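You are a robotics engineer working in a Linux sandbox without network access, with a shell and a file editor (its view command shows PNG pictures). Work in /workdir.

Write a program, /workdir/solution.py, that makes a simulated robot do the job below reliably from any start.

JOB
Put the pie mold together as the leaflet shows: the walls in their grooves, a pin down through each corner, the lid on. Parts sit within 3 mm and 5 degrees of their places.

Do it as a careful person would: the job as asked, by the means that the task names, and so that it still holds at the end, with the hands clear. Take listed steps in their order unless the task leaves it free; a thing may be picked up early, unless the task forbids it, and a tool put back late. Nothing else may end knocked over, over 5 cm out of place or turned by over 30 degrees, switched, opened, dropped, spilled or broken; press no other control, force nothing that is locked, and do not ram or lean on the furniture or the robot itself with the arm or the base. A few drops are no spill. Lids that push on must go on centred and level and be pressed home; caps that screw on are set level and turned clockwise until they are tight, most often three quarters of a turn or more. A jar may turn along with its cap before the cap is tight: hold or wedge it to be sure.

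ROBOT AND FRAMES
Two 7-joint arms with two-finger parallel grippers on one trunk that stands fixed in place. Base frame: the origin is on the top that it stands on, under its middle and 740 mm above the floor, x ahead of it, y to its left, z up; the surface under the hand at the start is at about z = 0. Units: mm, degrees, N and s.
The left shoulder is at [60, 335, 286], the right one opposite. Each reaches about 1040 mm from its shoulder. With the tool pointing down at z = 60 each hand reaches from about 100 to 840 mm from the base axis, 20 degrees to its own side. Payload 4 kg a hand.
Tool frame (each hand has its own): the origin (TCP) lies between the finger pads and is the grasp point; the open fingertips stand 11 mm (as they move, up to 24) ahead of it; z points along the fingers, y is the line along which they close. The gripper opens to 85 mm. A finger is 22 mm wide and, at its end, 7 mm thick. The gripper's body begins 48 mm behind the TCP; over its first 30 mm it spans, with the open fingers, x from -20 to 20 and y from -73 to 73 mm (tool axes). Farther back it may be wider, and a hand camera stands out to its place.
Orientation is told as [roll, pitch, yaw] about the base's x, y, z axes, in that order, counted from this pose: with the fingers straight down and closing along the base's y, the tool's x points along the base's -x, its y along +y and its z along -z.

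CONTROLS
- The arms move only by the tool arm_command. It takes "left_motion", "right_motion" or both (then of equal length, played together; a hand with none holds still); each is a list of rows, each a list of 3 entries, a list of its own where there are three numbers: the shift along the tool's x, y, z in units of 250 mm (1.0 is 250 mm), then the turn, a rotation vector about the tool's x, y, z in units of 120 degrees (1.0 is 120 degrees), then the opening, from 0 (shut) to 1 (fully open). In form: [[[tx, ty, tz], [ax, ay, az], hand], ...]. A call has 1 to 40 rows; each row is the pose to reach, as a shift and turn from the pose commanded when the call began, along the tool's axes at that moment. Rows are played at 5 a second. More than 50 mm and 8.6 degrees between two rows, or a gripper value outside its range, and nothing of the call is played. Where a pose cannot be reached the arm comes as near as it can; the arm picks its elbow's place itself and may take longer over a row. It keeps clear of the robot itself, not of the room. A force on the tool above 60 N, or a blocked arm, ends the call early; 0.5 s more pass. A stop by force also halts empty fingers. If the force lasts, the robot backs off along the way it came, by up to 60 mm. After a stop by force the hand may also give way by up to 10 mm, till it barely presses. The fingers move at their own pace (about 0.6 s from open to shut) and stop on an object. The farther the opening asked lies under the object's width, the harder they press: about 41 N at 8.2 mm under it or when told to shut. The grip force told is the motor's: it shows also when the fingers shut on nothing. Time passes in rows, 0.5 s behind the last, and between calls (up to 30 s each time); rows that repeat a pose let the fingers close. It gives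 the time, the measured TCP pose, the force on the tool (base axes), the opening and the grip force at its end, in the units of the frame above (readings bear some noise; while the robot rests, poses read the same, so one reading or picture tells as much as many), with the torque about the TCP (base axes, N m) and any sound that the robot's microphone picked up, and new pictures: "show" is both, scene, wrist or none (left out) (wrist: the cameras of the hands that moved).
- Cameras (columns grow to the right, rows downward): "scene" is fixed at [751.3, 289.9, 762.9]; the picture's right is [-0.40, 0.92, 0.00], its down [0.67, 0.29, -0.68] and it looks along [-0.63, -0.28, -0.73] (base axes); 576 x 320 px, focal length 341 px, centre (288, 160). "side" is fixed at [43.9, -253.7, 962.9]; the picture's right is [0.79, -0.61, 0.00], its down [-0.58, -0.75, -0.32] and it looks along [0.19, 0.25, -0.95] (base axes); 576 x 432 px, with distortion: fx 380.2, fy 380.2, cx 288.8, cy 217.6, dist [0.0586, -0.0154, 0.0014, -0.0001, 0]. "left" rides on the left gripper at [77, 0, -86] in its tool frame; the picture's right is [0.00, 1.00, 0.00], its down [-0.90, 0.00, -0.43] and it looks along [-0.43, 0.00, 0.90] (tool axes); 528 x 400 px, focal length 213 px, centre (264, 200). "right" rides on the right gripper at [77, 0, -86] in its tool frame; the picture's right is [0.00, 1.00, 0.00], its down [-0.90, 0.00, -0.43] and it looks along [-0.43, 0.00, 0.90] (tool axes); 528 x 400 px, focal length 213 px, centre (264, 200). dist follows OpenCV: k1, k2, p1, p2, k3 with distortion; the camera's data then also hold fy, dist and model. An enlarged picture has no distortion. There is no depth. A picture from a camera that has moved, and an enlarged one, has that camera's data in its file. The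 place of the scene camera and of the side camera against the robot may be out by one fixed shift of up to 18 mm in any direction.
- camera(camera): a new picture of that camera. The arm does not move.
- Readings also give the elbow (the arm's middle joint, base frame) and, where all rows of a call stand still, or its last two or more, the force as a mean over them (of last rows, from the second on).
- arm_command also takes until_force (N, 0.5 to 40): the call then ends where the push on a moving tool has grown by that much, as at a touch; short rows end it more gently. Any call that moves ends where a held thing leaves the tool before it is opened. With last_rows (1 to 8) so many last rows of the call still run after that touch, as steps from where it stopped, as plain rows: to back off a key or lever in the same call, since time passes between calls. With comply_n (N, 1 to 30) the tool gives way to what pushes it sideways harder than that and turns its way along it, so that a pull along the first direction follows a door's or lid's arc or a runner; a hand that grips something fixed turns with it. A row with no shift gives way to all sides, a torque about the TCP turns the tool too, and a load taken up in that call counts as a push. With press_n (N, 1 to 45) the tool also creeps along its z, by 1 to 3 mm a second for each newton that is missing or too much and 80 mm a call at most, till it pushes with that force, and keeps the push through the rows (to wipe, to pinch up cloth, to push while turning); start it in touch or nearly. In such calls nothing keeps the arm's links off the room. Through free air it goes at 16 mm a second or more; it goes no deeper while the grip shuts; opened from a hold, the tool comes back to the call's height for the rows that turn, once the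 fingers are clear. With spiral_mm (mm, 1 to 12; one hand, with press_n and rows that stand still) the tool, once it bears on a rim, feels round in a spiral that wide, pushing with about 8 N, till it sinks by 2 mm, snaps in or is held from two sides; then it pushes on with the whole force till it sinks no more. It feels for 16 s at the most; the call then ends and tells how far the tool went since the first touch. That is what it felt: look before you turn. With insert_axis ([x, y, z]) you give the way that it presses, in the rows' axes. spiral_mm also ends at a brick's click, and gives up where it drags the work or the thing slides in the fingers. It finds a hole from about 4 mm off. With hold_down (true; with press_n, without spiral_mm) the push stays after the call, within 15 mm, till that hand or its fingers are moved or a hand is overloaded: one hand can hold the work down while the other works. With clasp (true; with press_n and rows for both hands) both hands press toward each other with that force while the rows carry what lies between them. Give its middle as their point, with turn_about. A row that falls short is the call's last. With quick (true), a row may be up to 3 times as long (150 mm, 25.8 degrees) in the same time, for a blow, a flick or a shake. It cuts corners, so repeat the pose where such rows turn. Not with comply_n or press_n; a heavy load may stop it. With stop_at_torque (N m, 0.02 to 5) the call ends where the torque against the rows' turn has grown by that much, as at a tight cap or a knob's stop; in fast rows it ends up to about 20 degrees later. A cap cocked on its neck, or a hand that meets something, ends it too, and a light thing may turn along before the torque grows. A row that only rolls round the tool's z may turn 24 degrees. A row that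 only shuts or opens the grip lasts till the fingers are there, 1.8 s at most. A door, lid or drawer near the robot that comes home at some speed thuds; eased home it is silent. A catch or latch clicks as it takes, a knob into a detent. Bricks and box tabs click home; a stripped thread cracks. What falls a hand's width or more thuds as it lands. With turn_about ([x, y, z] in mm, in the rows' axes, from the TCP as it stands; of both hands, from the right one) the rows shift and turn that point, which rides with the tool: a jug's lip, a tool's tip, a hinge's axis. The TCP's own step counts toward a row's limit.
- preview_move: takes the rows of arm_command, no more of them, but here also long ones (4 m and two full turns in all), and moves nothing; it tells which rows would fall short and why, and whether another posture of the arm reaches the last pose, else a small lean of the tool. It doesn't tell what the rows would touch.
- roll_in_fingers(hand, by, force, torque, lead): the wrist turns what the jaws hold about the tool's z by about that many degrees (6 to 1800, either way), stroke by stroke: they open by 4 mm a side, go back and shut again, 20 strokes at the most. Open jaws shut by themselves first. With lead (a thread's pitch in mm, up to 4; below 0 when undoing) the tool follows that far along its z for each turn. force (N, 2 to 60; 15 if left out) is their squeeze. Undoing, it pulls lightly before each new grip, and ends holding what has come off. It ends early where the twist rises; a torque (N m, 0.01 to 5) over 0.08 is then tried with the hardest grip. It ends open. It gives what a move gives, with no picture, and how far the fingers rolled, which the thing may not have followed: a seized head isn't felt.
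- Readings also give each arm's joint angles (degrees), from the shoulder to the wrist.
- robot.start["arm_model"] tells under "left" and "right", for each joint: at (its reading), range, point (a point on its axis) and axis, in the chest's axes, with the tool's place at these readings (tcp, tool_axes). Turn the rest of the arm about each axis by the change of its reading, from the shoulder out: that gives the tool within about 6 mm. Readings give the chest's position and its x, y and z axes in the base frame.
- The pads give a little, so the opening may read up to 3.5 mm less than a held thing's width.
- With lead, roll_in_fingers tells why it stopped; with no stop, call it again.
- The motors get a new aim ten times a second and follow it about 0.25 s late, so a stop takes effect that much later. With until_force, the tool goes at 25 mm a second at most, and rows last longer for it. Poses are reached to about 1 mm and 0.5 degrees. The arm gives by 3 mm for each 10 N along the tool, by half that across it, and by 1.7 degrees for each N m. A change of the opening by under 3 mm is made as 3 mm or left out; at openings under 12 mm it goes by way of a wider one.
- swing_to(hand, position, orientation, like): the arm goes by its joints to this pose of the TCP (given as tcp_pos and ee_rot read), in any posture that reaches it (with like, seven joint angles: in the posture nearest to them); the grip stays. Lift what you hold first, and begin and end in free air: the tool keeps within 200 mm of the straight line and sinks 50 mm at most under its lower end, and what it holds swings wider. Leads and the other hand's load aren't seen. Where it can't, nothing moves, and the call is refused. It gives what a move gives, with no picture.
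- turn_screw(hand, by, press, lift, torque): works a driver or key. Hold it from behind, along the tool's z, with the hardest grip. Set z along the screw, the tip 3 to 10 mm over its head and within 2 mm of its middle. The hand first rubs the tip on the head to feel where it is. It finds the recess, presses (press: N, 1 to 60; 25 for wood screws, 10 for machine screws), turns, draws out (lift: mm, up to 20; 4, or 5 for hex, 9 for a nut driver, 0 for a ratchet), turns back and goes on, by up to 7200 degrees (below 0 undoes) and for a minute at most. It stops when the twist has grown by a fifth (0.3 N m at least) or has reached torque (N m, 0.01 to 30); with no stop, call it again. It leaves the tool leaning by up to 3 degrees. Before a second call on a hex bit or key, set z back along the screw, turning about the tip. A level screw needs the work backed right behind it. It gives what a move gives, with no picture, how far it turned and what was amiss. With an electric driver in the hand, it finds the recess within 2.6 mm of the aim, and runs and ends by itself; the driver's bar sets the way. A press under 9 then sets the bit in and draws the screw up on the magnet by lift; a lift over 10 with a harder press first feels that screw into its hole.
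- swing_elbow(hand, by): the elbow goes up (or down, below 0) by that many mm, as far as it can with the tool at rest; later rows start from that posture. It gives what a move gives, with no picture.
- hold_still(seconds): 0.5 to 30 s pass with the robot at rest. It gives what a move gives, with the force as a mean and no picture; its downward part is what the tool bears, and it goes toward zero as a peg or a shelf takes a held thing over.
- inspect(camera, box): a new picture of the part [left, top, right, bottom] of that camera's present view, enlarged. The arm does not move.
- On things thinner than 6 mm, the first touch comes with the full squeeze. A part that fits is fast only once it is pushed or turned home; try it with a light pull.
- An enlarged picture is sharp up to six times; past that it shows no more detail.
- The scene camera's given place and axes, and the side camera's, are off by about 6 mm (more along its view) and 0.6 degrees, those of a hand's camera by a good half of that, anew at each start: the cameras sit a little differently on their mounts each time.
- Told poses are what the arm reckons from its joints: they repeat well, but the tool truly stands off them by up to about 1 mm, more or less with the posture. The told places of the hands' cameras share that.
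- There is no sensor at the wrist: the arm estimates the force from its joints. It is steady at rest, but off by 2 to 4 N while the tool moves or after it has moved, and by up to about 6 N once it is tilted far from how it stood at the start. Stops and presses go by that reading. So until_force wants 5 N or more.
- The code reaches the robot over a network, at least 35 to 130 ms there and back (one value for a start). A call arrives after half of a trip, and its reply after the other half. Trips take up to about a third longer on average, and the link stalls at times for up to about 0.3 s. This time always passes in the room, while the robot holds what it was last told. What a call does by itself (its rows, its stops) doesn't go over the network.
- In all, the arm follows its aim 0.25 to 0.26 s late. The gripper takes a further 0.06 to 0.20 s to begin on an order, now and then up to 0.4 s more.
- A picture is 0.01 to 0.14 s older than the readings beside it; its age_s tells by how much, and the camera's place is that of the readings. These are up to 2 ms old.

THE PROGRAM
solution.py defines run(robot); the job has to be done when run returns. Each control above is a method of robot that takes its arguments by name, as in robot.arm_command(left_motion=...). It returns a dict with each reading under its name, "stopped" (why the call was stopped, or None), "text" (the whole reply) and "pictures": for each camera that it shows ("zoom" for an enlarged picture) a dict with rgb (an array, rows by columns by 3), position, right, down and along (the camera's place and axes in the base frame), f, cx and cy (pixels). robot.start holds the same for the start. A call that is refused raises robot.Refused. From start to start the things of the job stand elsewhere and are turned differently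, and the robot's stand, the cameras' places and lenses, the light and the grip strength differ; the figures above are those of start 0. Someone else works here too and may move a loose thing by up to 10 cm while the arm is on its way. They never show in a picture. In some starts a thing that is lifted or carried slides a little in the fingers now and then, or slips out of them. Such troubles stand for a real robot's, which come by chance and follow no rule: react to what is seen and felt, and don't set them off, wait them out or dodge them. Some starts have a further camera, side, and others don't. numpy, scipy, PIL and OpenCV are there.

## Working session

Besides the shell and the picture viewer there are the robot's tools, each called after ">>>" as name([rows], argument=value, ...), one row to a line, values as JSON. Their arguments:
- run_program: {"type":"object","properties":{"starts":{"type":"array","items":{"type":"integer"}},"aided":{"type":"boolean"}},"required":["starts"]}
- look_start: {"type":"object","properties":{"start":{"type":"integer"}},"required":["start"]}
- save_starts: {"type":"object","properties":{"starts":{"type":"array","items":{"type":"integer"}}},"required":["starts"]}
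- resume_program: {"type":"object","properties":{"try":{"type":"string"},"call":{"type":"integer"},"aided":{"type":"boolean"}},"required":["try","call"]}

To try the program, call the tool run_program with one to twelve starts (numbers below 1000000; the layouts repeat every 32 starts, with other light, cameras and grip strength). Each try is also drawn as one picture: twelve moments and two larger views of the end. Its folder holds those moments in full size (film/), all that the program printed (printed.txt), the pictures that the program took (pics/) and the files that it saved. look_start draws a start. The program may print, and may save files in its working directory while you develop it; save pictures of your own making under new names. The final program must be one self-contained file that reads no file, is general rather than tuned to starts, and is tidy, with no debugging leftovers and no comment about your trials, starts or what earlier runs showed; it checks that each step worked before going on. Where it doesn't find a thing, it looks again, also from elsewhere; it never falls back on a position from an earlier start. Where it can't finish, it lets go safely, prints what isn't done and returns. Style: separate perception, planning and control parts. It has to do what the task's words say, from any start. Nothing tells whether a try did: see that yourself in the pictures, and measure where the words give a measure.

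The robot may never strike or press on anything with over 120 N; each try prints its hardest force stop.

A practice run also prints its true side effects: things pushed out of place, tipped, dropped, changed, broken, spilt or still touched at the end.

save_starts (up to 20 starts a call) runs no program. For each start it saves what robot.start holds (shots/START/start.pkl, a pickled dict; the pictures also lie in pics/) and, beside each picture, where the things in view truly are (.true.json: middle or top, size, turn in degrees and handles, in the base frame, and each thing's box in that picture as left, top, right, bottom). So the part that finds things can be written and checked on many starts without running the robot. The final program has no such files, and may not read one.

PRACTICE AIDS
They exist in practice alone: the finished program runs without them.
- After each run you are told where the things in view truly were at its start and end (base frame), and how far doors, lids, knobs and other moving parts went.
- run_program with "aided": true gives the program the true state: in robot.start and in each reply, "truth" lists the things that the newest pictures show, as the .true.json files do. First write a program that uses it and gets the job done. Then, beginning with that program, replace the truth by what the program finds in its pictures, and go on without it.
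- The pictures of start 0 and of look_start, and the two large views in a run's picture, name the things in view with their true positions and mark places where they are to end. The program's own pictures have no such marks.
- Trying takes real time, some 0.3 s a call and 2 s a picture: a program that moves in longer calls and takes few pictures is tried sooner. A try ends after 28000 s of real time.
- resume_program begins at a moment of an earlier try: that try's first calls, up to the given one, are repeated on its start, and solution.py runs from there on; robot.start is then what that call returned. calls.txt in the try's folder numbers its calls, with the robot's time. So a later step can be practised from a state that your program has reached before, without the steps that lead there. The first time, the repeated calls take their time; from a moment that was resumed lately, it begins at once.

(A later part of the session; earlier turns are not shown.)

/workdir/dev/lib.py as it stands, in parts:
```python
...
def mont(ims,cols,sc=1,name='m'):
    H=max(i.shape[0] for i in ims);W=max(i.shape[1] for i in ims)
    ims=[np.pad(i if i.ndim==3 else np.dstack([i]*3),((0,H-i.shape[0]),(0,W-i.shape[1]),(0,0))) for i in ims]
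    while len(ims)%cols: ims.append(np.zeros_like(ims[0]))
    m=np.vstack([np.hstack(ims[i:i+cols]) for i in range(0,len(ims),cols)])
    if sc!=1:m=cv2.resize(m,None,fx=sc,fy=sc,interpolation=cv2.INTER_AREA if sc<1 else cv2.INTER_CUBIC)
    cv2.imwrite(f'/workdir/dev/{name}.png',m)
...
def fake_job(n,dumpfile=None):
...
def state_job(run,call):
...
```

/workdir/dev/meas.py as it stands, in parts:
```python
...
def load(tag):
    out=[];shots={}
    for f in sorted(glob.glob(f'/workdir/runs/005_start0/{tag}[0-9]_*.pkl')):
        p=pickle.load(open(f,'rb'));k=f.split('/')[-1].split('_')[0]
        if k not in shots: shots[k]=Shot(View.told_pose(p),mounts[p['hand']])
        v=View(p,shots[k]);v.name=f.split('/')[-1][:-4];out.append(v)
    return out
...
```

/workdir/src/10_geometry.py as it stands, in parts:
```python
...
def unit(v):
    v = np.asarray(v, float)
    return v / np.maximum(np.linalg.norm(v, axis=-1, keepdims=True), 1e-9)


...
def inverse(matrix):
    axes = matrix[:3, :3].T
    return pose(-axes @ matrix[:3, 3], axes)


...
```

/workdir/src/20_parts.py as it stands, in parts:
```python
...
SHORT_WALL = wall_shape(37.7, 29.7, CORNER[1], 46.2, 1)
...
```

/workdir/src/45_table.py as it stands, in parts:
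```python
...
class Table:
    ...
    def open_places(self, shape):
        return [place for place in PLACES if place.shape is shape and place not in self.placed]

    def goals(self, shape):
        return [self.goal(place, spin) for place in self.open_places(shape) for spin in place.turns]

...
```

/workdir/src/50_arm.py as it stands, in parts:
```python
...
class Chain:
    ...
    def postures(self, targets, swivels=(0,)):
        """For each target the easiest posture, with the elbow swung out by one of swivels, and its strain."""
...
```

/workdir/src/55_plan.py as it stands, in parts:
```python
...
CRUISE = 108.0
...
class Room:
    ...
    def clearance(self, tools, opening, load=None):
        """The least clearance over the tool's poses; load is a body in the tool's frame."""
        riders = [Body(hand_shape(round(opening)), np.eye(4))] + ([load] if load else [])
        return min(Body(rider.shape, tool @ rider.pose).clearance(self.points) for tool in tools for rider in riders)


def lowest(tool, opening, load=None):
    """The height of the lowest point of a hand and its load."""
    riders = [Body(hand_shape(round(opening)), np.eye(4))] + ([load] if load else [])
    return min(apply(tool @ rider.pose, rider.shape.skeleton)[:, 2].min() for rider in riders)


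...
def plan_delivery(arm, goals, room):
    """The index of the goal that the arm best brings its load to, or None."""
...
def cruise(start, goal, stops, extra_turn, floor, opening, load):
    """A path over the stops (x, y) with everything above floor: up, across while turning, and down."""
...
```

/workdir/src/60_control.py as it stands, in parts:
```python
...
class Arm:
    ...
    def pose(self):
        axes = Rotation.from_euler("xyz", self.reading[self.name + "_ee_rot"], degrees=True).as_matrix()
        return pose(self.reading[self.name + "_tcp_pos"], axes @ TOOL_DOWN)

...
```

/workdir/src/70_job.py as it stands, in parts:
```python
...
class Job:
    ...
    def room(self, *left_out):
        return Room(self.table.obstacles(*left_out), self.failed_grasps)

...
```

```bash
cd /workdir && cat src/40_search.py
```

```text
# ======================================================================================
# Perception: searching the table for the parts
# ======================================================================================

def resting(shape, axes, floor):
    """The pose with these axes that has the shape's middle over the origin and its lowest point on floor."""
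    middle = axes @ shape.centre
    return pose([-middle[0], -middle[1], floor - (shape.skeleton @ axes[2]).min()], axes)


def stances(shape):
    """The ways in which a part may stand or lie."""
    if shape is LEAFLET:
        return [pose(3 * Z, turn(X, -30))]
    if shape not in NAMES:
        return [np.eye(4)]
    leans = {LID: (0,), LONG_WALL: (0, 95, -90), SHORT_WALL: (0, 95, -80)}[shape]
    return [resting(shape, turn(X, lean), floor) for lean in leans for floor in (0, BOARD_TOP)]


def level_edges(shape, stance, count=64):
    """An even choice of the level edges that show from above."""
    eyes = [apply(inverse(stance), [x, y, 450.0]) for x in (-150, 150) for y in (-150, 150)]
    points, along, _ = (np.concatenate(column) for column in zip(*map(shape.outline, eyes)))
    points, along = apply(stance, points), along @ stance[:3, :3].T
    level = np.flatnonzero((np.abs(along[:, 2]) < 0.3) & (points[:, 2] < 100))
    picked = level[np.linspace(0, len(level) - 1, count).astype(int)]
    return points[picked], along[picked]


def unexplained_edges(view, bodies):
    """The view's edge pixels, and their directions, that belong to none of the bodies."""
    taken = np.zeros(view.size[::-1], np.uint8)
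    for body in filter(view.may_see, bodies):
        _, pixels, normals, depth, _ = view.outline(body, bodies)
        reach = normals[:, ::-1] * [-0.6, 0.6] * (body.shape.spacing * view.focal / depth)[:, None]
        cv2.polylines(taken, np.stack([pixels - reach, pixels + reach], 1).round().astype(np.int32), False, 1, 3)
    pixels, tangents = view.edgels
    keep = taken[pixels[:, 1].astype(int), pixels[:, 0].astype(int)] == 0
    return pixels[keep], tangents[keep]


class Relief:
    """Where the views agree that a level edge runs, cell by cell over a piece of the table."""

    CELL, STOREY = 3.0, 6.0

    def __init__(self, views, region, known):
        self.low, self.known = np.asarray(region[0], float), known
        self.size = np.ceil((region[1] - self.low) / self.CELL).astype(int)
        self.shots = {}
        for view in views:
            self.shots.setdefault(view.shot, {})[view] = unexplained_edges(view, known)
        self.levels = {}

    def level(self, storey):
        if storey not in self.levels:
            height = storey * self.STOREY
            coarse = np.maximum(self.size // 6, 2)
            spots = np.dstack(np.meshgrid(*((np.arange(n) + 0.5) / n for n in coarse))) * self.size * self.CELL + self.low
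            spots = np.insert(spots.reshape(-1, 2), 2, height, axis=1)
            large = [body for body in self.known if body.shape.bounds[1, 2] > 150]
            votes, voters = np.zeros((DIRECTIONS, *self.size[::-1]), np.float32), np.float32(1)
            for edges in self.shots.values():
                seen = np.any([view.sees(spots, large) for view in edges], 0).reshape(coarse[::-1])
                if seen.any():
                    seen = cv2.resize(seen.astype(np.float32), tuple(self.size))
                    votes += self._laid_out(edges, height) * seen
                    voters = voters + seen
            self.levels[storey] = votes / voters
        return self.levels[storey]

    def _laid_out(self, edges, height):
        """The edges of one shot on a level, less what their clutter would match by chance."""
        layers = np.zeros((DIRECTIONS, *self.size[::-1]), np.float32)
        for view, (pixels, tangents) in edges.items():
            points = view.on_level(pixels, height)[:, :2]
            along = view.on_level(pixels + tangents, height)[:, :2] - points
            cells = np.round((points - self.low) / self.CELL).astype(int)
            inside = ((cells >= 0) & (cells < self.size)).all(1)
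            for slack in (-0.3, 0.3):
                layers[direction_bin(along[inside], slack), cells[inside, 1], cells[inside, 0]] = 1
        for layer in layers:
            layer[:] = np.minimum(2.2 * cv2.GaussianBlur(layer, (0, 0), 1.0), 1)
            layer -= 0.7 * cv2.blur(layer, (13, 13))
        return layers

    def candidates(self, shape, stance, count):
        """The bodies, in a stance shifted and turned on the table, that fit the edges best."""
        points, along = level_edges(shape, stance)
        pad = int(np.abs(points[:, :2]).max() * 1.5 / self.CELL) + 1
        storeys = np.round(points[:, 2] / self.STOREY).astype(int)
        padded = {s: np.pad(self.level(s), ((0, 0), (pad, pad), (pad, pad))) for s in set(storeys)}
        yaws = np.arange(0, 180 if shape in (BASE, LID) else 360, np.clip(400 / shape.radius, 2, 7.5))
        fits = np.zeros((len(yaws), *self.size[::-1]), np.float32)
        for fit, yaw in zip(fits, yaws):
            axes = turn(Z, yaw)
            cells = np.round((points @ axes.T)[:, :2] / self.CELL).astype(int) + pad
            for storey, direction, (x, y) in zip(storeys, direction_bin(along @ axes.T), cells):
                fit += padded[storey][direction, y:y + self.size[1], x:x + self.size[0]]
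        found = []
        for _ in range(count):
            index, y, x = np.unravel_index(fits.argmax(), fits.shape)
            found.append(Body(shape, pose([*(self.low + self.CELL * np.array([x, y])), 0], turn(Z, yaws[index])) @ stance))
            near = int(0.4 * shape.radius / self.CELL)
            fits[(index + np.arange(-4, 5)) % len(yaws), max(y - near, 0):y + near, max(x - near, 0):x + near] = 0
        return found


def edge_match(views, bodies, tolerance, others=(), pivot=np.zeros(3), twists=np.zeros((1, 6)), count=80):
    """How well the bodies' outlines lie on edges, after each of the twists about the pivot."""
    axes = Rotation.from_rotvec(twists[:, 3:], degrees=True).as_matrix()
    found, total = np.zeros(len(twists)), len(bodies[0].shape.edges) / 8
    for view, body in itertools.product(views, bodies):
        points, _, normals, depth, weights = view.outline(body, others)
        if len(points) < 8:
            continue
        share = max(1.0, len(points) / count)
        picked = np.arange(0, len(points) - 0.5, share).astype(int)
        back = inverse(view.shot.pose)
        local = (points[picked] - pivot) @ (back[:3, :3] @ axes).transpose(0, 2, 1) + apply(back, pivot + twists[:, :3])[:, None]
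        pixels = np.clip(np.round(view.middle + view.focal * local[..., :2] / local[..., 2:]), 0, view.size - 1).astype(int)
        away = view.chamfer[direction_bin(normals[picked, ::-1] * [1, -1]), pixels[..., 1], pixels[..., 0]] / 4
        spread = np.maximum(tolerance * view.focal / depth[picked], 1.0)
        found += share * (1 / (1 + (away / spread) ** 2)) @ weights[picked]
        total += share * weights[picked].sum()
    return found / total


def shake_into_place(bodies, views, belief, tolerances, others=(), samples=200):
    """A random search that moves the bodies together and narrows down on the best match. Gives that match."""
    random = np.random.default_rng(0)
    cover, gone, pivot = belief.scatter @ belief.scatter.T, np.zeros(6), belief.pivot
    stiffness = belief.stiffness(pivot)
    for tolerance in tolerances:
        twists = random.multivariate_normal(np.zeros(6), cover, samples)
        twists[0] = 0
        match = edge_match(views, bodies, tolerance, others, pivot + gone[:3], twists)
        stray = (((gone + twists) @ stiffness) * (gone + twists)).sum(1)
        best = twists[np.argsort(0.002 * stray - match)[:samples // 10]]
        step = np.average(best, 0, weights=1 / (1 + np.arange(len(best))))
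        for body in bodies:
            body.pose = twisted_about(body.pose, step, pivot + gone[:3])
        cover, gone = 0.3 * cover + 0.7 * np.cov(best.T) + 0.3 * np.outer(step, step), gone + step
    return match.max()


def camera_error(views, tool):
    """How the camera truly sits against the place told for it, from views of the open fingers."""
    told, spreads = views[0].shot.pose, np.array([3, 3, 6, 0.35, 0.35, 0.35])
    fits = [Body(OPEN_FINGERS, shifted(tool, depth * told[:3, 2])) for depth in (-7, 0, 7)]
    for fingers in fits:
        shake_into_place([fingers], views, Belief(tool, spreads, told), np.geomspace(3, 0.4, 10), samples=400)
        adjust([fingers], views, Belief(tool, 3 * spreads, told), np.geomspace(0.6, 0.2, 8))
    best = max(fits, key=lambda fingers: edge_match(views, [fingers], 0.4)[0])
    return inverse(told) @ tool @ inverse(best.pose) @ told


def best_views(views, body, count, others=()):
    """The views that show the body largest, one from each shot."""
    def worth(view):
        points = apply(body.pose, body.shape.skeleton[::max(1, len(body.shape.skeleton) // 20)])
        return view.sees(points, others).mean() ** 2 * view.focal / np.linalg.norm(view.eye - body.centre)

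    ranked = sorted(((worth(view), i) for i, view in enumerate(views) if view.may_see(body)), reverse=True)
    chosen = {}
    for value, index in ranked:
        if value > 0.15 * ranked[0][0]:
            chosen.setdefault(views[index].shot, views[index])
    return list(chosen.values())[:count]


def overlap(first, second):
    """Whether two bodies claim the same room."""
    if np.linalg.norm(first.centre - second.centre) > first.shape.radius + second.shape.radius:
        return False
    inside = np.abs(apply(inverse(second.pose) @ first.pose, first.shape.skeleton) - second.shape.centre)
    return (inside < (second.shape.bounds[1] - second.shape.bounds[0]) / 2 + 2).all(1).mean() > 0.3


def plausible(body, known):
    """Whether the body rests on or near the table without cutting through it or the known bodies."""
    cloud = body.cloud
    cuts = [(other.shape.distance(apply(inverse(other.pose), cloud)) < min(-1.2, 2 - other.shape.spacing / 2)).mean()
            for other in known if other is not body and other.clearance(cloud) < 0]
    return -5 < cloud[:, 2].min() < 75 and sum(cuts) < 0.03 and not any(
        other.shape is LEAFLET and other.clearance(cloud) < 1 for other in known)


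def fit_load(load, pads, views, others, steady=False):
    """The load where views show it in the fingers. Unless it is known to be steady, it may have slid down or tipped."""
    pin, spin = load.shape is PIN, 3.0 if load.shape is LID else 0.2
    across = unit(pads[:3, 1] * [1, 1, 0])
    upright = pose(pads[:3, 3], np.stack([np.cross(across, Z), across, Z], 1))

    def fit(slide, tip, along, down, pitch):
        body = Body(load.shape, twisted_about(load.pose, np.concatenate([-slide * Z, tip * across]), pads[:3, 3]))
        belief = Belief(body.pose, (0.1 if pin and not steady else along, 0.25, down, 0.3, 0.05 if pin else pitch, spin), upright)
        adjust([body], views, belief, [*np.geomspace(1.6, 0.3, 7), 0.3, 0.25, 0.25], others, trust_size=not pin)
        body.match = edge_match(views, [body], 0.35, others, count=300)[0]
        return body

    if steady:
        return fit(0, 0, 1.5, 0.2, 0.3)
    held = fit(0, 0, 1.0, 0.7, 0.6)
    moved = [fit(slide, 0, 1.2, 8, 3) for slide in range(0, 19, 3)]
    moved += [fit(0, tip, 1.2, 2, 5) for tip in (-15, -10, -5, 5, 10, 15) if not pin]
    best = max([held, *moved], key=lambda body: body.match)
    shift, swivel = np.linalg.norm(best.centre - held.centre), gap(best.pose, held.pose)[1]
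    log("   load held %.2f" % held.match, "slid", [("%.2f" % b.match, "%.1f" % (b.centre - load.centre)[2]) for b in moved])  # DEV
    return best if shift > 2.5 or swivel > 2 or best.match > held.match + 0.04 else held


def fit_point(pin, pads, view):
    """Tips a held pin between the pads until its point lies where the view shows it."""
    axis, across = pin.pose[:3, 2], pads[:3, 1]
    across = across * np.sign(np.cross(across, axis) @ (view.eye - pin.centre))
    toward = np.cross(across, axis)
    point = pose(pin.pose[:3, 3], np.stack([toward, across, axis], 1))
    points, along = apply(point, PIN_POINT.edges[:, :3]), PIN_POINT.edges[:, 3:6] @ point[:3, :3].T
    normals = unit(view.project(points + 0.1 * along)[0] - view.project(points)[0])[:, ::-1] * [-1, 1]
    twists = np.array([[0, 0, 0, *(tip * across + lean * toward)] for tip in np.arange(-10, 10, 0.1) for lean in np.arange(-1, 1.05, 0.1)])
    moved = (points - pads[:3, 3]) @ Rotation.from_rotvec(twists[:, 3:], degrees=True).as_matrix().transpose(0, 2, 1) + pads[:3, 3]
    strength = view.edge_strength(view.project(moved)[0], normals)
    sure = strength / (strength + 8 * view.grain)
    cone, right = PIN_POINT.edges[:, 0] > 0, PIN_POINT.edges[:, 1] > 0
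    fits = np.prod([sure[:, chosen].mean(1) for chosen in (cone & right, cone & ~right, ~cone)], 0) ** (1 / 3)
    fits /= 1 + (np.linalg.norm(twists, axis=1) / 12) ** 2
    best = twists[fits.argmax()]
    log("   point %.1f %.1f %.2f" % (best[3:] @ across, best[3:] @ toward, fits.max()), "second %.2f" % fits[np.abs((twists - best)[:, 3:] @ across) > 1].max())  # DEV
    if fits.max() > 0.2:
        pin.pose = twisted_about(pin.pose, best, pads[:3, 3])


def fit_mouth(mouth, view, others):
    """Shifts the mouth of a bore, level with the table, onto its picture. Tells whether it shows there."""
    belief = Belief(mouth.pose, (1.7, 1.7, 0.01, 0.01, 0.01, 0.01))
    shake_into_place([mouth], [view], belief, (1.0, 0.6, 0.4, 0.3), others)
    adjust([mouth], [view], belief, (0.4, 0.3, 0.2, 0.2), others)
    log("   bore", (mouth.pose - belief.anchor)[:2, 3].round(1), "%.2f" % edge_match([view], [mouth], 0.3, others)[0])  # DEV
    return edge_match([view], [mouth], 0.3, others)[0] > 0.35


def flipped(body):
    """The poses in which a wall fills the same room the other way round."""
    return [Body(body.shape, twisted_about(body.pose, np.concatenate([np.zeros(3), 180 * axis]), body.centre)) for axis in body.pose[:3, :3].T]


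def rough_belief(body, wide=1.0):
    """How far a thing on the table may truly be from a rough pose."""
    across, spin = 3 * wide, 200 / body.shape.radius * wide
    if body.shape not in (*NAMES, LEAFLET):
        return Belief(level(body.pose), (across, across, 1.0, 0.25, 0.25, spin))
    if body.shape is PIN:
        head, sink = pose(apply(body.pose, PIN_HEAD_MIDDLE * Z)), body.pose[2, 3] - BOARD_TOP
        if body.lean < 30 and -15 < sink < 6:
            return Belief(shifted(body.pose, -sink * Z), (across, across, 0.1, 1.5, 1.5, 6), head)
        return Belief(body.pose, (across, across, across, 6, 6, 6), head)
    lean = {LEAFLET: 0.7, LID: 2.5}.get(body.shape, 6.0) * wide
    return Belief(body.pose, (across, across, across, lean, lean, spin), pose(body.centre))


def polish(body, views, others, belief=None, finest=1.0):
    """Fits a roughly placed body to the views and notes how well it matches."""
    belief = belief or rough_belief(body)
    views = best_views(views, body, 6, others) if len(views) > 4 else views
    shake_into_place([body], views, belief, np.geomspace(3.5, 1.3 * finest, 7), others)
    adjust([body], views, belief, finest * np.array([1.5, 1.2, 1, 1, 1]), others)
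    body.match = edge_match(views, [body], 1.2 * finest, others)[0]
    return body


def right_way_round(body, views, others, finest=1.0):
    """The best fit of a wall among the ways round that it may be."""
    rivals = [polish(rival, views, others, finest=finest) for rival in flipped(body)] if body.shape in WALLS else []
    return max([body, *rivals], key=lambda rival: rival.match)


def search(shape, views, region, known, count=1, hints=(), phantoms=()):
    """Up to count bodies of this shape in the region, the likeliest first, leaving out the known ones.

    What looks like one of the phantoms, which a close look did not find, comes last.
    """
    def worth(body):
        return body.match - 0.15 * sum(other.shape is shape and np.linalg.norm(other.centre - body.centre) < 8 for other in phantoms)

    if shape is PIN:
        return sorted(search_pins(views, region, known), key=worth, reverse=True)[:count]
    relief = Relief(views, region, known)
    guesses = [body for stance in stances(shape) for body in relief.candidates(shape, stance, 12 if shape is LEAFLET else 2 + 2 * count)]
    guesses += [Body(shape, hint.pose) for hint in hints if hint.shape is shape]
    guesses = [body for body in guesses if not any(overlap(body, other) for other in known)]
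    for body in guesses:
        body.match = shake_into_place([body], best_views(views, body, 4, known), rough_belief(body), (3, 2), known, 120)
    guesses = [polish(body, views, known) for body in sorted(guesses, key=lambda body: -body.match)[:1 + 4 * count]]
    guesses = [body for body in guesses if shape is LEAFLET or plausible(body, known)]
    found = []
    while guesses and len(found) < count:
        found.append(right_way_round(max(guesses, key=worth), views, known))
        guesses = [body for body in guesses if not overlap(body, found[-1])]
    return found


def shows_brass(views, pin, others):
    """The share of the views in which the pin's head, where they can see it, looks like brass."""
    head = apply(pin.pose, [PIN_HEAD_MIDDLE * Z])
    shares = []
    for view in views:
        spots = head + 3.5 * np.array([X, -X, Y, -Y]) @ view.shot.pose[:3, :3].T
        x, y = view.project(spots[view.sees(spots, others)])[0].round().astype(int).T
        shares += list(view.brass[y, x])
    return np.mean(shares) if shares else 0.0


def brass_heads(views, region, known):
    """The middles of the pins' heads that at least two shots agree on, with their votes."""
    screens = [body for body in known if body.shape.bounds[1, 2] > 150]
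    points = []
    for view in views:
        _, _, stats, middles = cv2.connectedComponentsWithStats(view.brass.astype(np.uint8))
        for area, middle in zip(stats[1:, cv2.CC_STAT_AREA], middles[1:]):
            line = np.array([view.on_level(middle, height) for height in range(4, 120, 2)])
            size = area * (view.project(line[0])[1] / view.focal) ** 2
            if 50 < size < 1200 and view.sees(line[:1], screens)[0]:
                points.append(line)
    points = np.concatenate(points or [np.zeros((0, 3))])
    points = points[((points[:, :2] > region[0]) & (points[:, :2] < region[1])).all(1)]
    votes, voters = {}, {}
    for view in views:
        pixels, depth = view.project(points)
        seen = view.sees(points, screens)
        x, y = np.clip(pixels.round(), 0, view.size - 1).astype(int).T
        inside = cv2.distanceTransform(view.brass.astype(np.uint8), cv2.DIST_L2, 3)[y, x] * depth / view.focal
        votes[view.shot] = np.maximum(votes.get(view.shot, 0), seen * np.sqrt(np.minimum(inside / 6, 1)))
        voters[view.shot] = np.maximum(voters.get(view.shot, 0), seen)
    support = sum(votes.values()) / (sum(voters.values()) + 1.0) * (sum(vote > 0 for vote in votes.values()) >= 2)
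    heads = []
    while len(points) and support.max() > 0.35:
        best = support.argmax()
        near = np.linalg.norm(points - points[best], axis=1) < 28
        heads.append((points[near & (support > 0.9 * support[best])].mean(0), support[best]))
        support[near] = 0
    return heads


def search_pins(views, region, known):
    """All pins in the region, standing or lying, the likeliest first, leaving out the known ones."""
    pins = []
    for head, support in brass_heads(views, region, known):
        stands = [np.eye(3)] if head[2] > 40 else [turn(Z, yaw) @ turn(Y, 85) for yaw in range(0, 360, 10)]
        guesses = [Body(PIN, pose(head - PIN_HEAD_MIDDLE * axes[:, 2], axes)) for axes in stands]
        if not any(other.shape is PIN and other.clearance(head[None]) < 3 for other in known):
            near = best_views(views, guesses[0], 6, known)
            pin = max(guesses, key=lambda guess: edge_match(near, [guess], 2.5, known)[0])
            polish(pin, views, [*known, Body(SOCKET, pin.pose)] if pin.lean < 30 else known, rough_belief(pin, 0.4))
            pin.match = support
            pins.append(pin)
    return pins
```

```bash
cd /workdir && W=190 dev/L 9 | tail -70; cat runs/023_start9/printed.txt
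```

```text
282 rel [-16.91 -1.06 33.38 -0.28 -0.14 -0.12]
287 feel False [0.4 -0.1 -0.1] [-0.2 0.5 0.1]
290 load short 0.60 [194.8 10.6 70.5] yaw=149.6 lean=0.2 <[-0.2 -0.4 0.5] -0 t0> [0.2 0.1 -0.2 -0. 0.3 -0.]
290 mold 0.72 base 0.00 [236.8 82.6 4.7] yaw=59.7 lean=0.4 <[-0.2 -1.4 0.7] -0 t0>
290 rel [-2.79 -0.51 32.76 0.2 -0.05 -0.06]
295 feel False [-0.1 -0.6 -0.] [-0.6 1. 1.3]
298 load short 0.56 [194.3 9.6 53.8] yaw=149.9 lean=0.4 <[-0.7 -0.4 0.8] -0 t0> [0.3 0.1 -0.2 -0.1 0.3 -0.]
298 mold 0.75 base 0.00 [236.5 82.8 4.5] yaw=59.7 lean=0.3 <[-0.5 -1.2 0.5] -0 t0>
298 rel [-3.99 -0.76 16.26 -0.05 0.05 0.22]
304 feel True [0.3 0.7 12.1] [-0.7 -0.1 1.2]
304 rim: pitch -0.0 rise -0.1
312 load short 0.53 [195.7 13.1 44.4] yaw=149.3 lean=0.3 <[-0.3 0.1 1.4] 0 t0> [0.2 0.1 -0.1 -0.1 0.3 -0.]
312 mold 0.75 base 0.00 [236.5 82.9 4.7] yaw=59.5 lean=0.2 <[-0.5 -1.1 0.7] -0 t0>
312 rel [-0.23 -0.35 6.46 -0.08 0.01 -0.21]
319 feel False [0.1 0.4 3.1] [0.6 -0.7 7.7]
319 left -0.4
332 sits long 0.67 [271.6 62.6 36.3] yaw=-120.2 lean=0.4 <[-0.4 -0.4 -0.7] -0 t0> [0. 0.3] -0.1
332 sits long 0.69 [201.4 103.3 36.9] yaw=59.8 lean=0.3 <[0.4 -0.7 -0.1] -0 t0> [-0.1 -0.] -0.0
332 sits short 0.67 [195.7 13.4 36.9] yaw=149.7 lean=0.6 <[-0.3 -0.6 -0.1] -0 t0> [-0.1 0.2] 0.4
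332 fit short 0.55 [165.3 -279.9 33.3] yaw=118.1 lean=1.1 <[0.3 -0.9 0.3] 0 t0> left 9.5
343 refresh short 0.72 [165.8 -280.9 33.3] yaw=118.0 lean=0.3 <[0.8 -1.9 0.3] 0 t0>
347 hover short 0.67 [164.9 -280.4 33.9] yaw=117.8 lean=1.2 <[-0.1 -1.4 0.9] -0 t0>
347 final short 0.70 [165.4 -280.8 33.6] yaw=118.0 lean=0.5 <[0.4 -1.8 0.6] -0 t0>
350 feel False [-0.4 -0.2 -0.8] [-1.1 -1.8 -3.2]
352 grip left 2.8 [-0.8 -2.3 -3.]
355 SETBACK the left arm finds no route
406 search mold [(np.float64(0.6346257682431428), array([237.64, 82.29, 35.88]))]
415 sits long 0.68 [272. 62.8 36.] yaw=-120.1 lean=0.4 <[-0. -0.2 -1.] -0 t0> [0.2 0.4] -0.2
415 sits long 0.67 [201.5 103.4 36.8] yaw=59.9 lean=0.2 <[0.5 -0.6 -0.2] -0 t0> [-0.1 0.1] -0.1
415 sits short 0.63 [195.9 13.3 36.9] yaw=149.7 lean=0.6 <[-0.1 -0.7 -0.1] -0 t0> [-0.2 0.1] 0.4
415 find ['lid 0.78 [355.8 -185.4 24.3] yaw=84.5 lean=0.1 <[-0.2 -0.4 0.3] 0 t0>']
415 find ['pin 0.76 [291.6 240.8 42.] yaw=0.2 lean=1.7 <[0.6 -0.2 0.] 0 t2>', 'pin 0.75 [211.5 -79.1 42.1] yaw=-0.1 lean=1.2 <[0.5 -0.1 0.1] 0 t2>', 'pin 0.72 [275.9 -79. 42.1] yaw=-0.2 lean
415 mounts [77.01 1.15 -87.94] [81.53 -0.06 -92.9]
419 SETBACK the left arm finds no route
470 search mold [(np.float64(0.658380466149006), array([237.51, 82.38, 35.55]))]
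479 sits long 0.68 [272.1 62.7 36.1] yaw=-120.1 lean=0.3 <[0.1 -0.3 -0.9] -0 t0> [0.1 0.3] -0.2
479 sits long 0.68 [201.7 103.3 36.9] yaw=59.9 lean=0.1 <[0.7 -0.7 -0.1] -0 t0> [-0. 0.1] -0.0
479 sits short 0.65 [196.1 13.1 37.1] yaw=149.8 lean=0.7 <[0.1 -0.9 0.1] -0 t0> [-0.3 0.] 0.5
479 find ['lid 0.78 [355.8 -185.4 24.3] yaw=84.4 lean=0.0 <[-0.2 -0.4 0.3] 0 t0>']
479 find ['pin 0.76 [291.8 240.8 42.] yaw=0.1 lean=1.9 <[0.8 -0.2 0.] 0 t2>', 'pin 0.75 [211.5 -79.1 42.1] yaw=0.1 lean=1.3 <[0.5 -0.1 0.1] 0 t2>', 'pin 0.74 [275.9 -78.7 42.1] yaw=-0.1 lean
479 mounts [77.01 1.15 -87.94] [81.53 -0.06 -92.9]
483 SETBACK the left arm finds no route
534 search mold [(np.float64(0.6334908719674218), array([237.3 , 82.45, 36.08]))]
543 sits long 0.66 [271.6 62.5 36.2] yaw=-120.2 lean=0.4 <[-0.4 -0.5 -0.8] -0 t0> [0. 0.2] 0.1
543 sits long 0.68 [201.2 103.3 36.9] yaw=59.8 lean=0.6 <[0.2 -0.7 -0.1] -0 t0> [-0.2 0.1] 0.1
543 sits short 0.66 [195.6 13.3 36.9] yaw=149.8 lean=0.6 <[-0.4 -0.7 -0.1] -0 t0> [-0.2 0.2] 0.4
543 find ['lid 0.78 [355.7 -185.6 24.6] yaw=84.4 lean=0.1 <[-0.3 -0.6 0.6] 0 t0>']
543 find ['pin 0.79 [291.6 240.4 42.1] yaw=0.1 lean=2.1 <[0.6 -0.6 0.1] 0 t2>', 'pin 0.75 [212.1 -79.1 42.1] yaw=-0.0 lean=1.3 <[1.1 -0.1 0.1] 0 t2>', 'pin 0.74 [275.7 -78.6 42.1] yaw=-0.0 l
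543 mounts [77.01 1.15 -87.94] [81.53 -0.06 -92.9]
547 SETBACK the left arm finds no route
598 search mold [(np.float64(0.6286689128797908), array([237.53, 82.62, 35.45]))]
607 sits long 0.67 [271.6 62.7 36.4] yaw=-120.1 lean=0.3 <[-0.4 -0.3 -0.6] -0 t0> [0.1 0.2] -0.0
607 sits long 0.71 [201.2 103.3 37.] yaw=59.9 lean=0.3 <[0.2 -0.7 0.] -0 t0> [-0.1 0.] 0.2
607 sits short 0.67 [195.7 13.4 37.1] yaw=149.7 lean=0.6 <[-0.3 -0.6 0.1] -0 t0> [-0.2 0.1] 0.5
607 find ['lid 0.75 [355.7 -185.5 24.] yaw=84.4 lean=0.1 <[-0.3 -0.5 0.] 0 t0>']
607 find ['pin 0.78 [291.7 241.2 42.] yaw=0.0 lean=1.8 <[0.7 0.2 0.] 0 t2>', 'pin 0.75 [211.7 -79. 42.] yaw=0.1 lean=1.3 <[0.7 -0. 0.] 0 t2>', 'pin 0.73 [276.1 -79. 42.] yaw=-0.0 lean=1.6 <[
607 mounts [77.01 1.15 -87.94] [81.53 -0.06 -92.9]
611 SETBACK the left arm finds no route
662 search mold [(np.float64(0.649875770877335), array([237.49, 82.51, 36.15]))]
671 sits long 0.67 [271.6 62.6 36.4] yaw=-120.1 lean=0.4 <[-0.4 -0.4 -0.6] -0 t0> [0.1 0.3] 0.0
671 sits long 0.68 [201.2 103.2 37.] yaw=59.8 lean=0.3 <[0.2 -0.8 -0.] -0 t0> [-0.1 0.] 0.2
671 sits short 0.67 [195.6 13.2 37.1] yaw=149.7 lean=0.6 <[-0.4 -0.8 0.1] -0 t0> [-0.2 0.1] 0.5
671 find ['lid 0.79 [355.8 -185.4 24.5] yaw=84.4 lean=0.2 <[-0.2 -0.4 0.5] 0 t0>']
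671 find ['pin 0.76 [292.4 240.6 42.] yaw=0.1 lean=0.6 <[1.4 -0.4 0.] 0 t2>', 'pin 0.75 [211.5 -78.8 42.1] yaw=0.2 lean=1.2 <[0.5 0.2 0.1] 0 t2>', 'pin 0.73 [276. -78.9 42.1] yaw=-0.0 lean=1
671 mounts [77.01 1.15 -87.94] [81.53 -0.06 -92.9]
675 SETBACK the left arm finds no route
675 set down at [366. 70. 0.] -90.00000000000003
681 load short 0.46 [371.2 69.9 140.6] yaw=-90.2 lean=0.3 <[1.2 -1.1 0.6] -0 t0> [-0.1 0. -0.5 0. -0.3 0.]
686 feel False [0.3 0.2 -0.3] [-2.1 -0.2 -0.4]
688 feel True [0.2 0.4 5.9] [-1.4 -1.7 0.4]
setback: the left arm finds no route
setback: the left arm finds no route
setback: the left arm finds no route
setback: the left arm finds no route
setback: the left arm finds no route
setback: the left arm finds no route
not in place: short wall, corner pin, corner pin, corner pin, corner pin, lid
```

```bash
cd /workdir && ls runs/023_start9/state_* && sed -n '1,400p' runs/023_start9/log.txt | awk '$1>=332 && $1<=420' | grep -v sits | cut -c1-200 && cat > dev/t_route.py <<'E'
exec(open('/workdir/dev/lib.py').read())
job,T=state_job('023_start9',353)
arm=job.arms[1];table=job.table;room=job.room()
print(arm.aim[:3,3],arm.joints,arm.load.shape is SHORT_WALL)
ways=[(p,s) for p in table.open_places(SHORT_WALL) for s in p.turns]
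best=plan_delivery(arm,table.goals(SHORT_WALL),room);print(best)
goal=table.goal(*ways[best])@pose((0,17,96))@inverse(arm.load.pose)
print(goal,arm.chain.postures([goal]))
middle = (arm.aim[:2, 3] + goal[:2, 3]) / 2
detours = [[], [middle + 90 * unit(middle - arm.chain.root[:2])], [(290, 0)], [(360, 120 * arm.side)]]
for floor,stops,extra in itertools.product((CRUISE,190,290),detours,(0,1)):
    path=cruise(arm.aim,goal,stops,extra,floor,arm.opening,arm.load)
    joints,strains=arm.chain.postures([arm.aim,*path])
    high = [tool for tool in path if lowest(tool, arm.opening, arm.load) > CRUISE - 1]
    print(floor,stops,extra,len(path),np.abs(np.diff(np.vstack([arm.joints, joints])[:, 6])).max().round(),strains.max().round(1),room.clearance(high, arm.opening, arm.load).round(1),[round(room.clearance([t],arm.opening,arm.load),1) for t in high[:1]+high[-1:]])
E
python dev/t_route.py
```

```text
runs/023_start9/state_0059.z
runs/023_start9/state_0082.z
runs/023_start9/state_0128.z
runs/023_start9/state_0171.z
runs/023_start9/state_0220.z
runs/023_start9/state_0258.z
runs/023_start9/state_0332.z
runs/023_start9/state_0353.z
runs/023_start9/state_0415.z
runs/023_start9/state_0479.z
runs/023_start9/state_0543.z
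runs/023_start9/state_0607.z
runs/023_start9/state_0671.z
 332  62    snap 24 inspect
 332  64 fit short 0.55 [ 165.3 -279.9   33.3] yaw=118.1 lean=1.1 <[ 0.3 -0.9  0.3] 0 t0> left 9.5
 337  64   travel left 11 [ 271. -169.  142.] [ 53.  34. -16.  96.   4.  38.  22.] 
 341  64   travel left 7 [ 103. -152.  142.] [ 59.  31. -28. 106.   8.  35.  32.] 
 343  65   refresh short 0.72 [ 165.8 -280.9   33.3] yaw=118.0 lean=0.3 <[ 0.8 -1.9  0.3] 0 t0>
 343  65    snap 25 refresh
 345  66   travel left 15 [ 188. -268.  154.] [ 66.  47. -12.  65.  -3.  66. -11.] 
 347  66   hover short 0.67 [ 164.9 -280.4   33.9] yaw=117.8 lean=1.2 <[-0.1 -1.4  0.9] -0 t0>
 347  66    snap 26 hover
 347  66   final short 0.70 [ 165.4 -280.8   33.6] yaw=118.0 lean=0.5 <[ 0.4 -1.8  0.6] -0 t0>
 350  66    feel False [-0.4 -0.2 -0.8] [-1.1 -1.8 -3.2]
 352  66   grip left 2.8 [-0.8 -2.3 -3. ]
 355  67 SETBACK the left arm finds no route
 357  67   travel left 9 [467. 177. 319.] [ 17.  20.  10.  81. -17.  84. 115.] 
 363  67   travel left 12 [399. 451. 337.] [ 3.  7. 26. 94. -3. 79. 83.] 
 369  67   travel left 6 [203. 417. 319.] [ -0. -24.  35. 121.  -2.  80.  93.] 
 375  68   travel left 12 [231. 201. 337.] [ 22. -14. -11. 112.  -2.  81.  88.] 
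 384  68   travel right 4 [ 228. -267.  342.] [ 24. -19.   3. 115.   1.  84.  98.] 
 390  68   travel right 7 [256. -50. 342.] [ 39.   5. -18.  95.   2.  80.  93.] 
 396  68   travel right 8 [465. -55. 325.] [ 21.  25.  -7.  72. -12.  83.  95.] 
 402  68   travel right 7 [ 465. -275.  325.] [ -2.  19.  -0.  82. -12.  87. 123.] 
 406  74   search mold [(np.float64(0.6346257682431428), array([237.64,  82.29,  35.88]))]
 408  74   travel right 12 [223.  88. 184.] [ 67.  34. -14.  86.  18.  73.  33.] 
 413  74   travel right 25 [196.   7. 184.] [ 65.  17.  12. 114. -23.  54. -68.] 
 415  74    snap 27 inspect
 415  79   find ['lid 0.78 [ 355.8 -185.4   24.3] yaw=84.5 lean=0.1 <[-0.2 -0.4  0.3] 0 t0>']
 415  80   find ['pin 0.76 [291.6 240.8  42. ] yaw=0.2 lean=1.7 <[ 0.6 -0.2  0. ] 0 t2>', 'pin 0.75 [211.5 -79.1  42.1] yaw=-0.1 lean=1.2 <[ 0.5 -0.1  0.1] 0 t2>', 'pin 0.72 [275.9 -79.   42.1] yaw=-0
 415  81 mounts [ 77.01   1.15 -87.94] [ 81.53  -0.06 -92.9 ]
 419  82 SETBACK the left arm finds no route
[ 171.11 -277.69   93.58] [ 67.8  51.6 -11.8  68.5  -3.3  57.4 -11.2] True
0
[[ -0.86   0.51  -0.   283.9 ]
 [  0.51   0.86   0.   162.92]
 [  0.01   0.    -1.   160.91]
 [  0.     0.     0.     1.  ]] (array([[ 35.91,   9.29,  -0.72, 127.96,   0.22,  43.06, 173.56]]), array([inf]))
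108.0 [] 0 25 10.0 inf 5.7 [np.float64(5.7), 30.0]
108.0 [] 1 33 355.0 inf 5.7 [np.float64(5.7), 30.0]
108.0 [array([ 263.19, -140.  ])] 0 25 9.0 inf 5.7 [np.float64(5.7), 30.0]
108.0 [array([ 263.19, -140.  ])] 1 33 355.0 inf 5.7 [np.float64(5.7), 30.0]
108.0 [(290, 0)] 0 25 9.0 inf 5.7 [np.float64(5.7), 30.0]
108.0 [(290, 0)] 1 33 354.0 inf 5.7 [np.float64(5.7), 30.0]
108.0 [(360, np.float64(120.0))] 0 25 10.0 inf 5.7 [np.float64(5.7), 30.0]
108.0 [(360, np.float64(120.0))] 1 33 352.0 inf 5.7 [np.float64(5.7), 30.0]
190 [] 0 29 10.0 inf 4.6 [np.float64(8.0), 30.0]
190 [] 1 37 355.0 inf 4.6 [np.float64(8.0), 30.0]
190 [array([ 263.19, -140.  ])] 0 29 9.0 inf 4.6 [np.float64(8.0), 30.0]
190 [array([ 263.19, -140.  ])] 1 37 355.0 inf 4.6 [np.float64(8.0), 30.0]
190 [(290, 0)] 0 29 9.0 inf 4.6 [np.float64(8.0), 30.0]
190 [(290, 0)] 1 37 355.0 inf 4.6 [np.float64(8.0), 30.0]
190 [(360, np.float64(120.0))] 0 29 10.0 inf 4.6 [np.float64(8.0), 30.0]
190 [(360, np.float64(120.0))] 1 37 352.0 inf 4.6 [np.float64(8.0), 30.0]
290 [] 0 33 10.0 inf 6.5 [np.float64(6.5), 30.0]
290 [] 1 41 355.0 inf 6.5 [np.float64(6.5), 30.0]
290 [array([ 263.19, -140.  ])] 0 33 10.0 inf 6.5 [np.float64(6.5), 30.0]
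290 [array([ 263.19, -140.  ])] 1 41 355.0 inf 6.5 [np.float64(6.5), 30.0]
290 [(290, 0)] 0 33 9.0 inf 6.5 [np.float64(6.5), 30.0]
290 [(290, 0)] 1 41 355.0 inf 6.5 [np.float64(6.5), 30.0]
290 [(360, np.float64(120.0))] 0 33 10.0 inf 6.5 [np.float64(6.5), 30.0]
290 [(360, np.float64(120.0))] 1 41 352.0 inf 6.5 [np.float64(6.5), 30.0]
```

```bash
cd /workdir && ls runs/023_start15 | grep -v pkl | head -30; W=200 dev/L 15 | grep -vE "sits|feel|rel |mold 0|load " | tail -32; cat runs/023_start15/printed.txt; echo; W=200 dev/L 24 | grep -vE "sits|feel|rel |mold 0|load " | tail -22
```

```text
calls.txt
film
film.png
log.txt
pics
printed.txt
solution.py
state_0065.z
state_0084.z
state_0130.z
state_0154.z
state_0199.z
state_0224.z
state_0294.z
state_0354.z
state_0414.z
state_0474.z
state_0534.z
state_0594.z
281 left 0.2
294 SETBACK no short wall is in reach
345 search mold [(np.float64(0.5847494142525963), array([212.1 , 136.16, 34.68]))]
354 find ['lid 0.74 [306.1 -105.4 25.] yaw=89.9 lean=0.1 <[-0.9 -0.4 1.] -0 t0>']
354 find ['pin 0.82 [239.3 302.7 42.1] yaw=-0.0 lean=3.1 <[-0.7 0.7 0.1] 0 t5>', 'pin 0.78 [226.1 -29.1 42.] yaw=0.1 lean=0.6 <[0.1 -0.1 0.] 0 t2>', 'pin 0.63 [160.6 -29.5 42.] yaw=0.1 lean=1.8 <[-0.4
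354 find ['short 0.55 [74.7 -238.8 34.3] yaw=-155.7 lean=0.7 <[-0.3 -0.8 1.3] 0 t0>']
354 mounts [78.22 3.5 -87.16] [78.65 1.39 -88.2]
354 SETBACK no short wall is in reach
405 search mold [(np.float64(0.6050031767309239), array([212.26, 136.29, 34.9]))]
414 find ['lid 0.72 [305.9 -106.1 25.6] yaw=90.1 lean=0.7 <[-1.1 -1.1 1.6] 0 t0>']
414 find ['pin 0.86 [239.4 302.6 42.1] yaw=0.1 lean=3.7 <[-0.6 0.6 0.1] 0 t5>', 'pin 0.74 [225.6 -29.7 42.1] yaw=0.1 lean=1.1 <[-0.4 -0.7 0.1] 0 t2>', 'pin 0.67 [174. 303. 42.2] yaw=0.1 lean=3.7 <[-1.
414 find ['short 0.56 [74.5 -239.6 34.7] yaw=-155.7 lean=0.7 <[-0.5 -1.6 1.7] 0 t0>']
414 mounts [78.22 3.5 -87.16] [78.65 1.39 -88.2]
414 SETBACK no short wall is in reach
465 search mold [(np.float64(0.5956186290451471), array([212.39, 136.39, 35.55]))]
474 find ['lid 0.73 [306.2 -105.1 26.] yaw=89.9 lean=0.2 <[-0.8 -0.1 2.] -0 t0>']
474 find ['pin 0.83 [239.2 302.9 42.1] yaw=0.0 lean=3.3 <[-0.8 0.9 0.1] 0 t5>', 'pin 0.83 [226.3 -28.9 42.1] yaw=0.1 lean=0.3 <[0.3 0.1 0.1] 0 t2>', 'pin 0.71 [160.4 -29.4 42.1] yaw=0.0 lean=2.0 <[-0.
474 find ['short 0.53 [75. -238.6 34.4] yaw=-155.8 lean=0.5 <[-0. -0.6 1.4] 0 t0>']
474 mounts [78.22 3.5 -87.16] [78.65 1.39 -88.2]
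474 SETBACK no short wall is in reach
525 search mold [(np.float64(0.5971339862055882), array([212.06, 136.39, 35.47]))]
534 find ['lid 0.70 [306.1 -105.7 26.2] yaw=90.1 lean=0.6 <[-0.9 -0.7 2.2] 0 t0>']
534 find ['pin 0.86 [239.1 302.5 42.1] yaw=0.1 lean=3.5 <[-0.9 0.5 0.1] 0 t5>', 'pin 0.74 [226.3 -29.4 42.1] yaw=0.1 lean=1.0 <[0.3 -0.4 0.1] 0 t2>', 'pin 0.67 [173.8 302.7 42.2] yaw=-0.1 lean=4.1 <[-
534 find ['short 0.55 [74.7 -239.4 34.5] yaw=-155.6 lean=0.5 <[-0.3 -1.4 1.5] 0 t0>']
534 mounts [78.22 3.5 -87.16] [78.65 1.39 -88.2]
534 SETBACK no short wall is in reach
585 search mold [(np.float64(0.5905236534520113), array([212.25, 136.35, 35.19]))]
594 find ['lid 0.75 [306.2 -105.1 25.7] yaw=89.9 lean=0.1 <[-0.8 -0.1 1.7] -0 t0>']
594 find ['pin 0.83 [239.5 302.9 42.1] yaw=0.2 lean=3.2 <[-0.5 0.9 0.1] 0 t5>', 'pin 0.82 [226.2 -29. 42.1] yaw=0.1 lean=0.5 <[0.2 -0. 0.1] 0 t2>', 'pin 0.71 [160.7 -29.2 42.1] yaw=0.2 lean=1.5 <[-0.3
594 find ['short 0.54 [74.8 -238.4 34.3] yaw=-155.7 lean=0.6 <[-0.2 -0.4 1.3] 0 t0>']
594 mounts [78.22 3.5 -87.16] [78.65 1.39 -88.2]
594 SETBACK no short wall is in reach
setback: no short wall is in reach
setback: no short wall is in reach
setback: no short wall is in reach
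setback: no short wall is in reach
setback: no short wall is in reach
setback: no short wall is in reach
not in place: short wall, corner pin, corner pin, corner pin, corner pin, lid

505 find ['pin 0.76 [209.3 -129.6 42.2] yaw=0.1 lean=2.8 <[-1.7 -0.6 0.2] 0 t2>', 'pin 0.73 [224.8 190.1 42.2] yaw=-0.0 lean=3.4 <[-1.2 -0.9 0.2] 0 t2>', 'pin 0.70 [289.9 190.8 42.1] yaw=0.3 lean=2.8 
505 find ['short 0.51 [142.3 -246.1 8.4] yaw=50.9 lean=79.0 <[-0.7 -0.1 1.4] -0 t80>']
505 mounts [80.74 1.11 -91.78] [78.69 2.34 -87.69]
505 SETBACK no short wall is in reach
556 search mold [(np.float64(0.5092515871504905), array([254.46, 22.06, 35.67]))]
565 find ['lid 0.67 [356.4 -204. 24.4] yaw=90.5 lean=1.0 <[-0.6 1. 0.4] 1 t0>']
565 find ['pin 0.83 [210.4 -128.5 42.1] yaw=0.2 lean=1.8 <[-0.6 0.5 0.1] 0 t2>', 'pin 0.69 [226.6 190.1 42.1] yaw=0.1 lean=1.6 <[0.6 -0.9 0.1] 0 t2>', 'pin 0.69 [275.2 -128.1 42.1] yaw=-0.2 lean=1.6 <
565 find ['short 0.48 [142.6 -245.2 7.2] yaw=51.0 lean=79.7 <[-0.4 0.8 0.2] 0 t80>']
565 mounts [80.74 1.11 -91.78] [78.69 2.34 -87.69]
565 SETBACK no short wall is in reach
616 search mold [(np.float64(0.5335430093655834), array([253.28, 21.67, 35.53]))]
624 find ['lid 0.67 [356. -204.8 25.1] yaw=89.8 lean=1.3 <[-1. 0.2 1.1] -0 t0>']
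624 find ['pin 0.76 [209.6 -130. 42.2] yaw=0.1 lean=2.9 <[-1.4 -1. 0.2] 0 t2>', 'pin 0.73 [225. 189.7 42.3] yaw=-0.3 lean=3.4 <[-1. -1.3 0.3] 0 t2>', 'pin 0.68 [289.6 190.7 42.1] yaw=-0.1 lean=3.4 <[-
624 find ['short 0.52 [142.4 -246.2 7.9] yaw=50.8 lean=78.2 <[-0.6 -0.2 0.9] -0 t80>']
624 mounts [80.74 1.11 -91.78] [78.69 2.34 -87.69]
624 SETBACK no short wall is in reach
675 search mold [(np.float64(0.5296367813156291), array([253.55, 21.95, 35.9]))]
684 find ['lid 0.66 [356.5 -204. 24.9] yaw=90.4 lean=1.5 <[-0.5 1. 0.9] 0 t0>']
684 find ['pin 0.83 [212. -129.1 42.2] yaw=0.4 lean=3.6 <[1. -0.1 0.2] 0 t2>', 'pin 0.74 [226.8 190. 42.1] yaw=-0.0 lean=2.1 <[0.8 -1. 0.1] 0 t2>', 'pin 0.68 [291.5 190.8 42.] yaw=-0.1 lean=1.0 <[0.5 
684 find ['short 0.48 [142.8 -245.5 7.] yaw=50.9 lean=79.2 <[-0.2 0.5 0.] -0 t80>']
684 mounts [80.74 1.11 -91.78] [78.69 2.34 -87.69]
684 SETBACK no short wall is in reach
```

```bash
cd /workdir && python - <<'E'
exec(open('/workdir/dev/lib.py').read())
ims=[]
for n in (15,24):
    for cam in ('scene','side'):
        f=glob.glob(f'shots/{n}/pics/*{cam}.png')
        if f: ims.append(cv2.imread(f[0]))
mont(ims,2,1.3)
job=fake_job(15);print(job.arms[0].chain.limits)
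E
```

```text
[[-175.  175.]
 [-126.  126.]
 [-175.  175.]
 [   2.  145.]
 [-175.  175.]
 [-117.  117.]
 [-175.  175.]]
```

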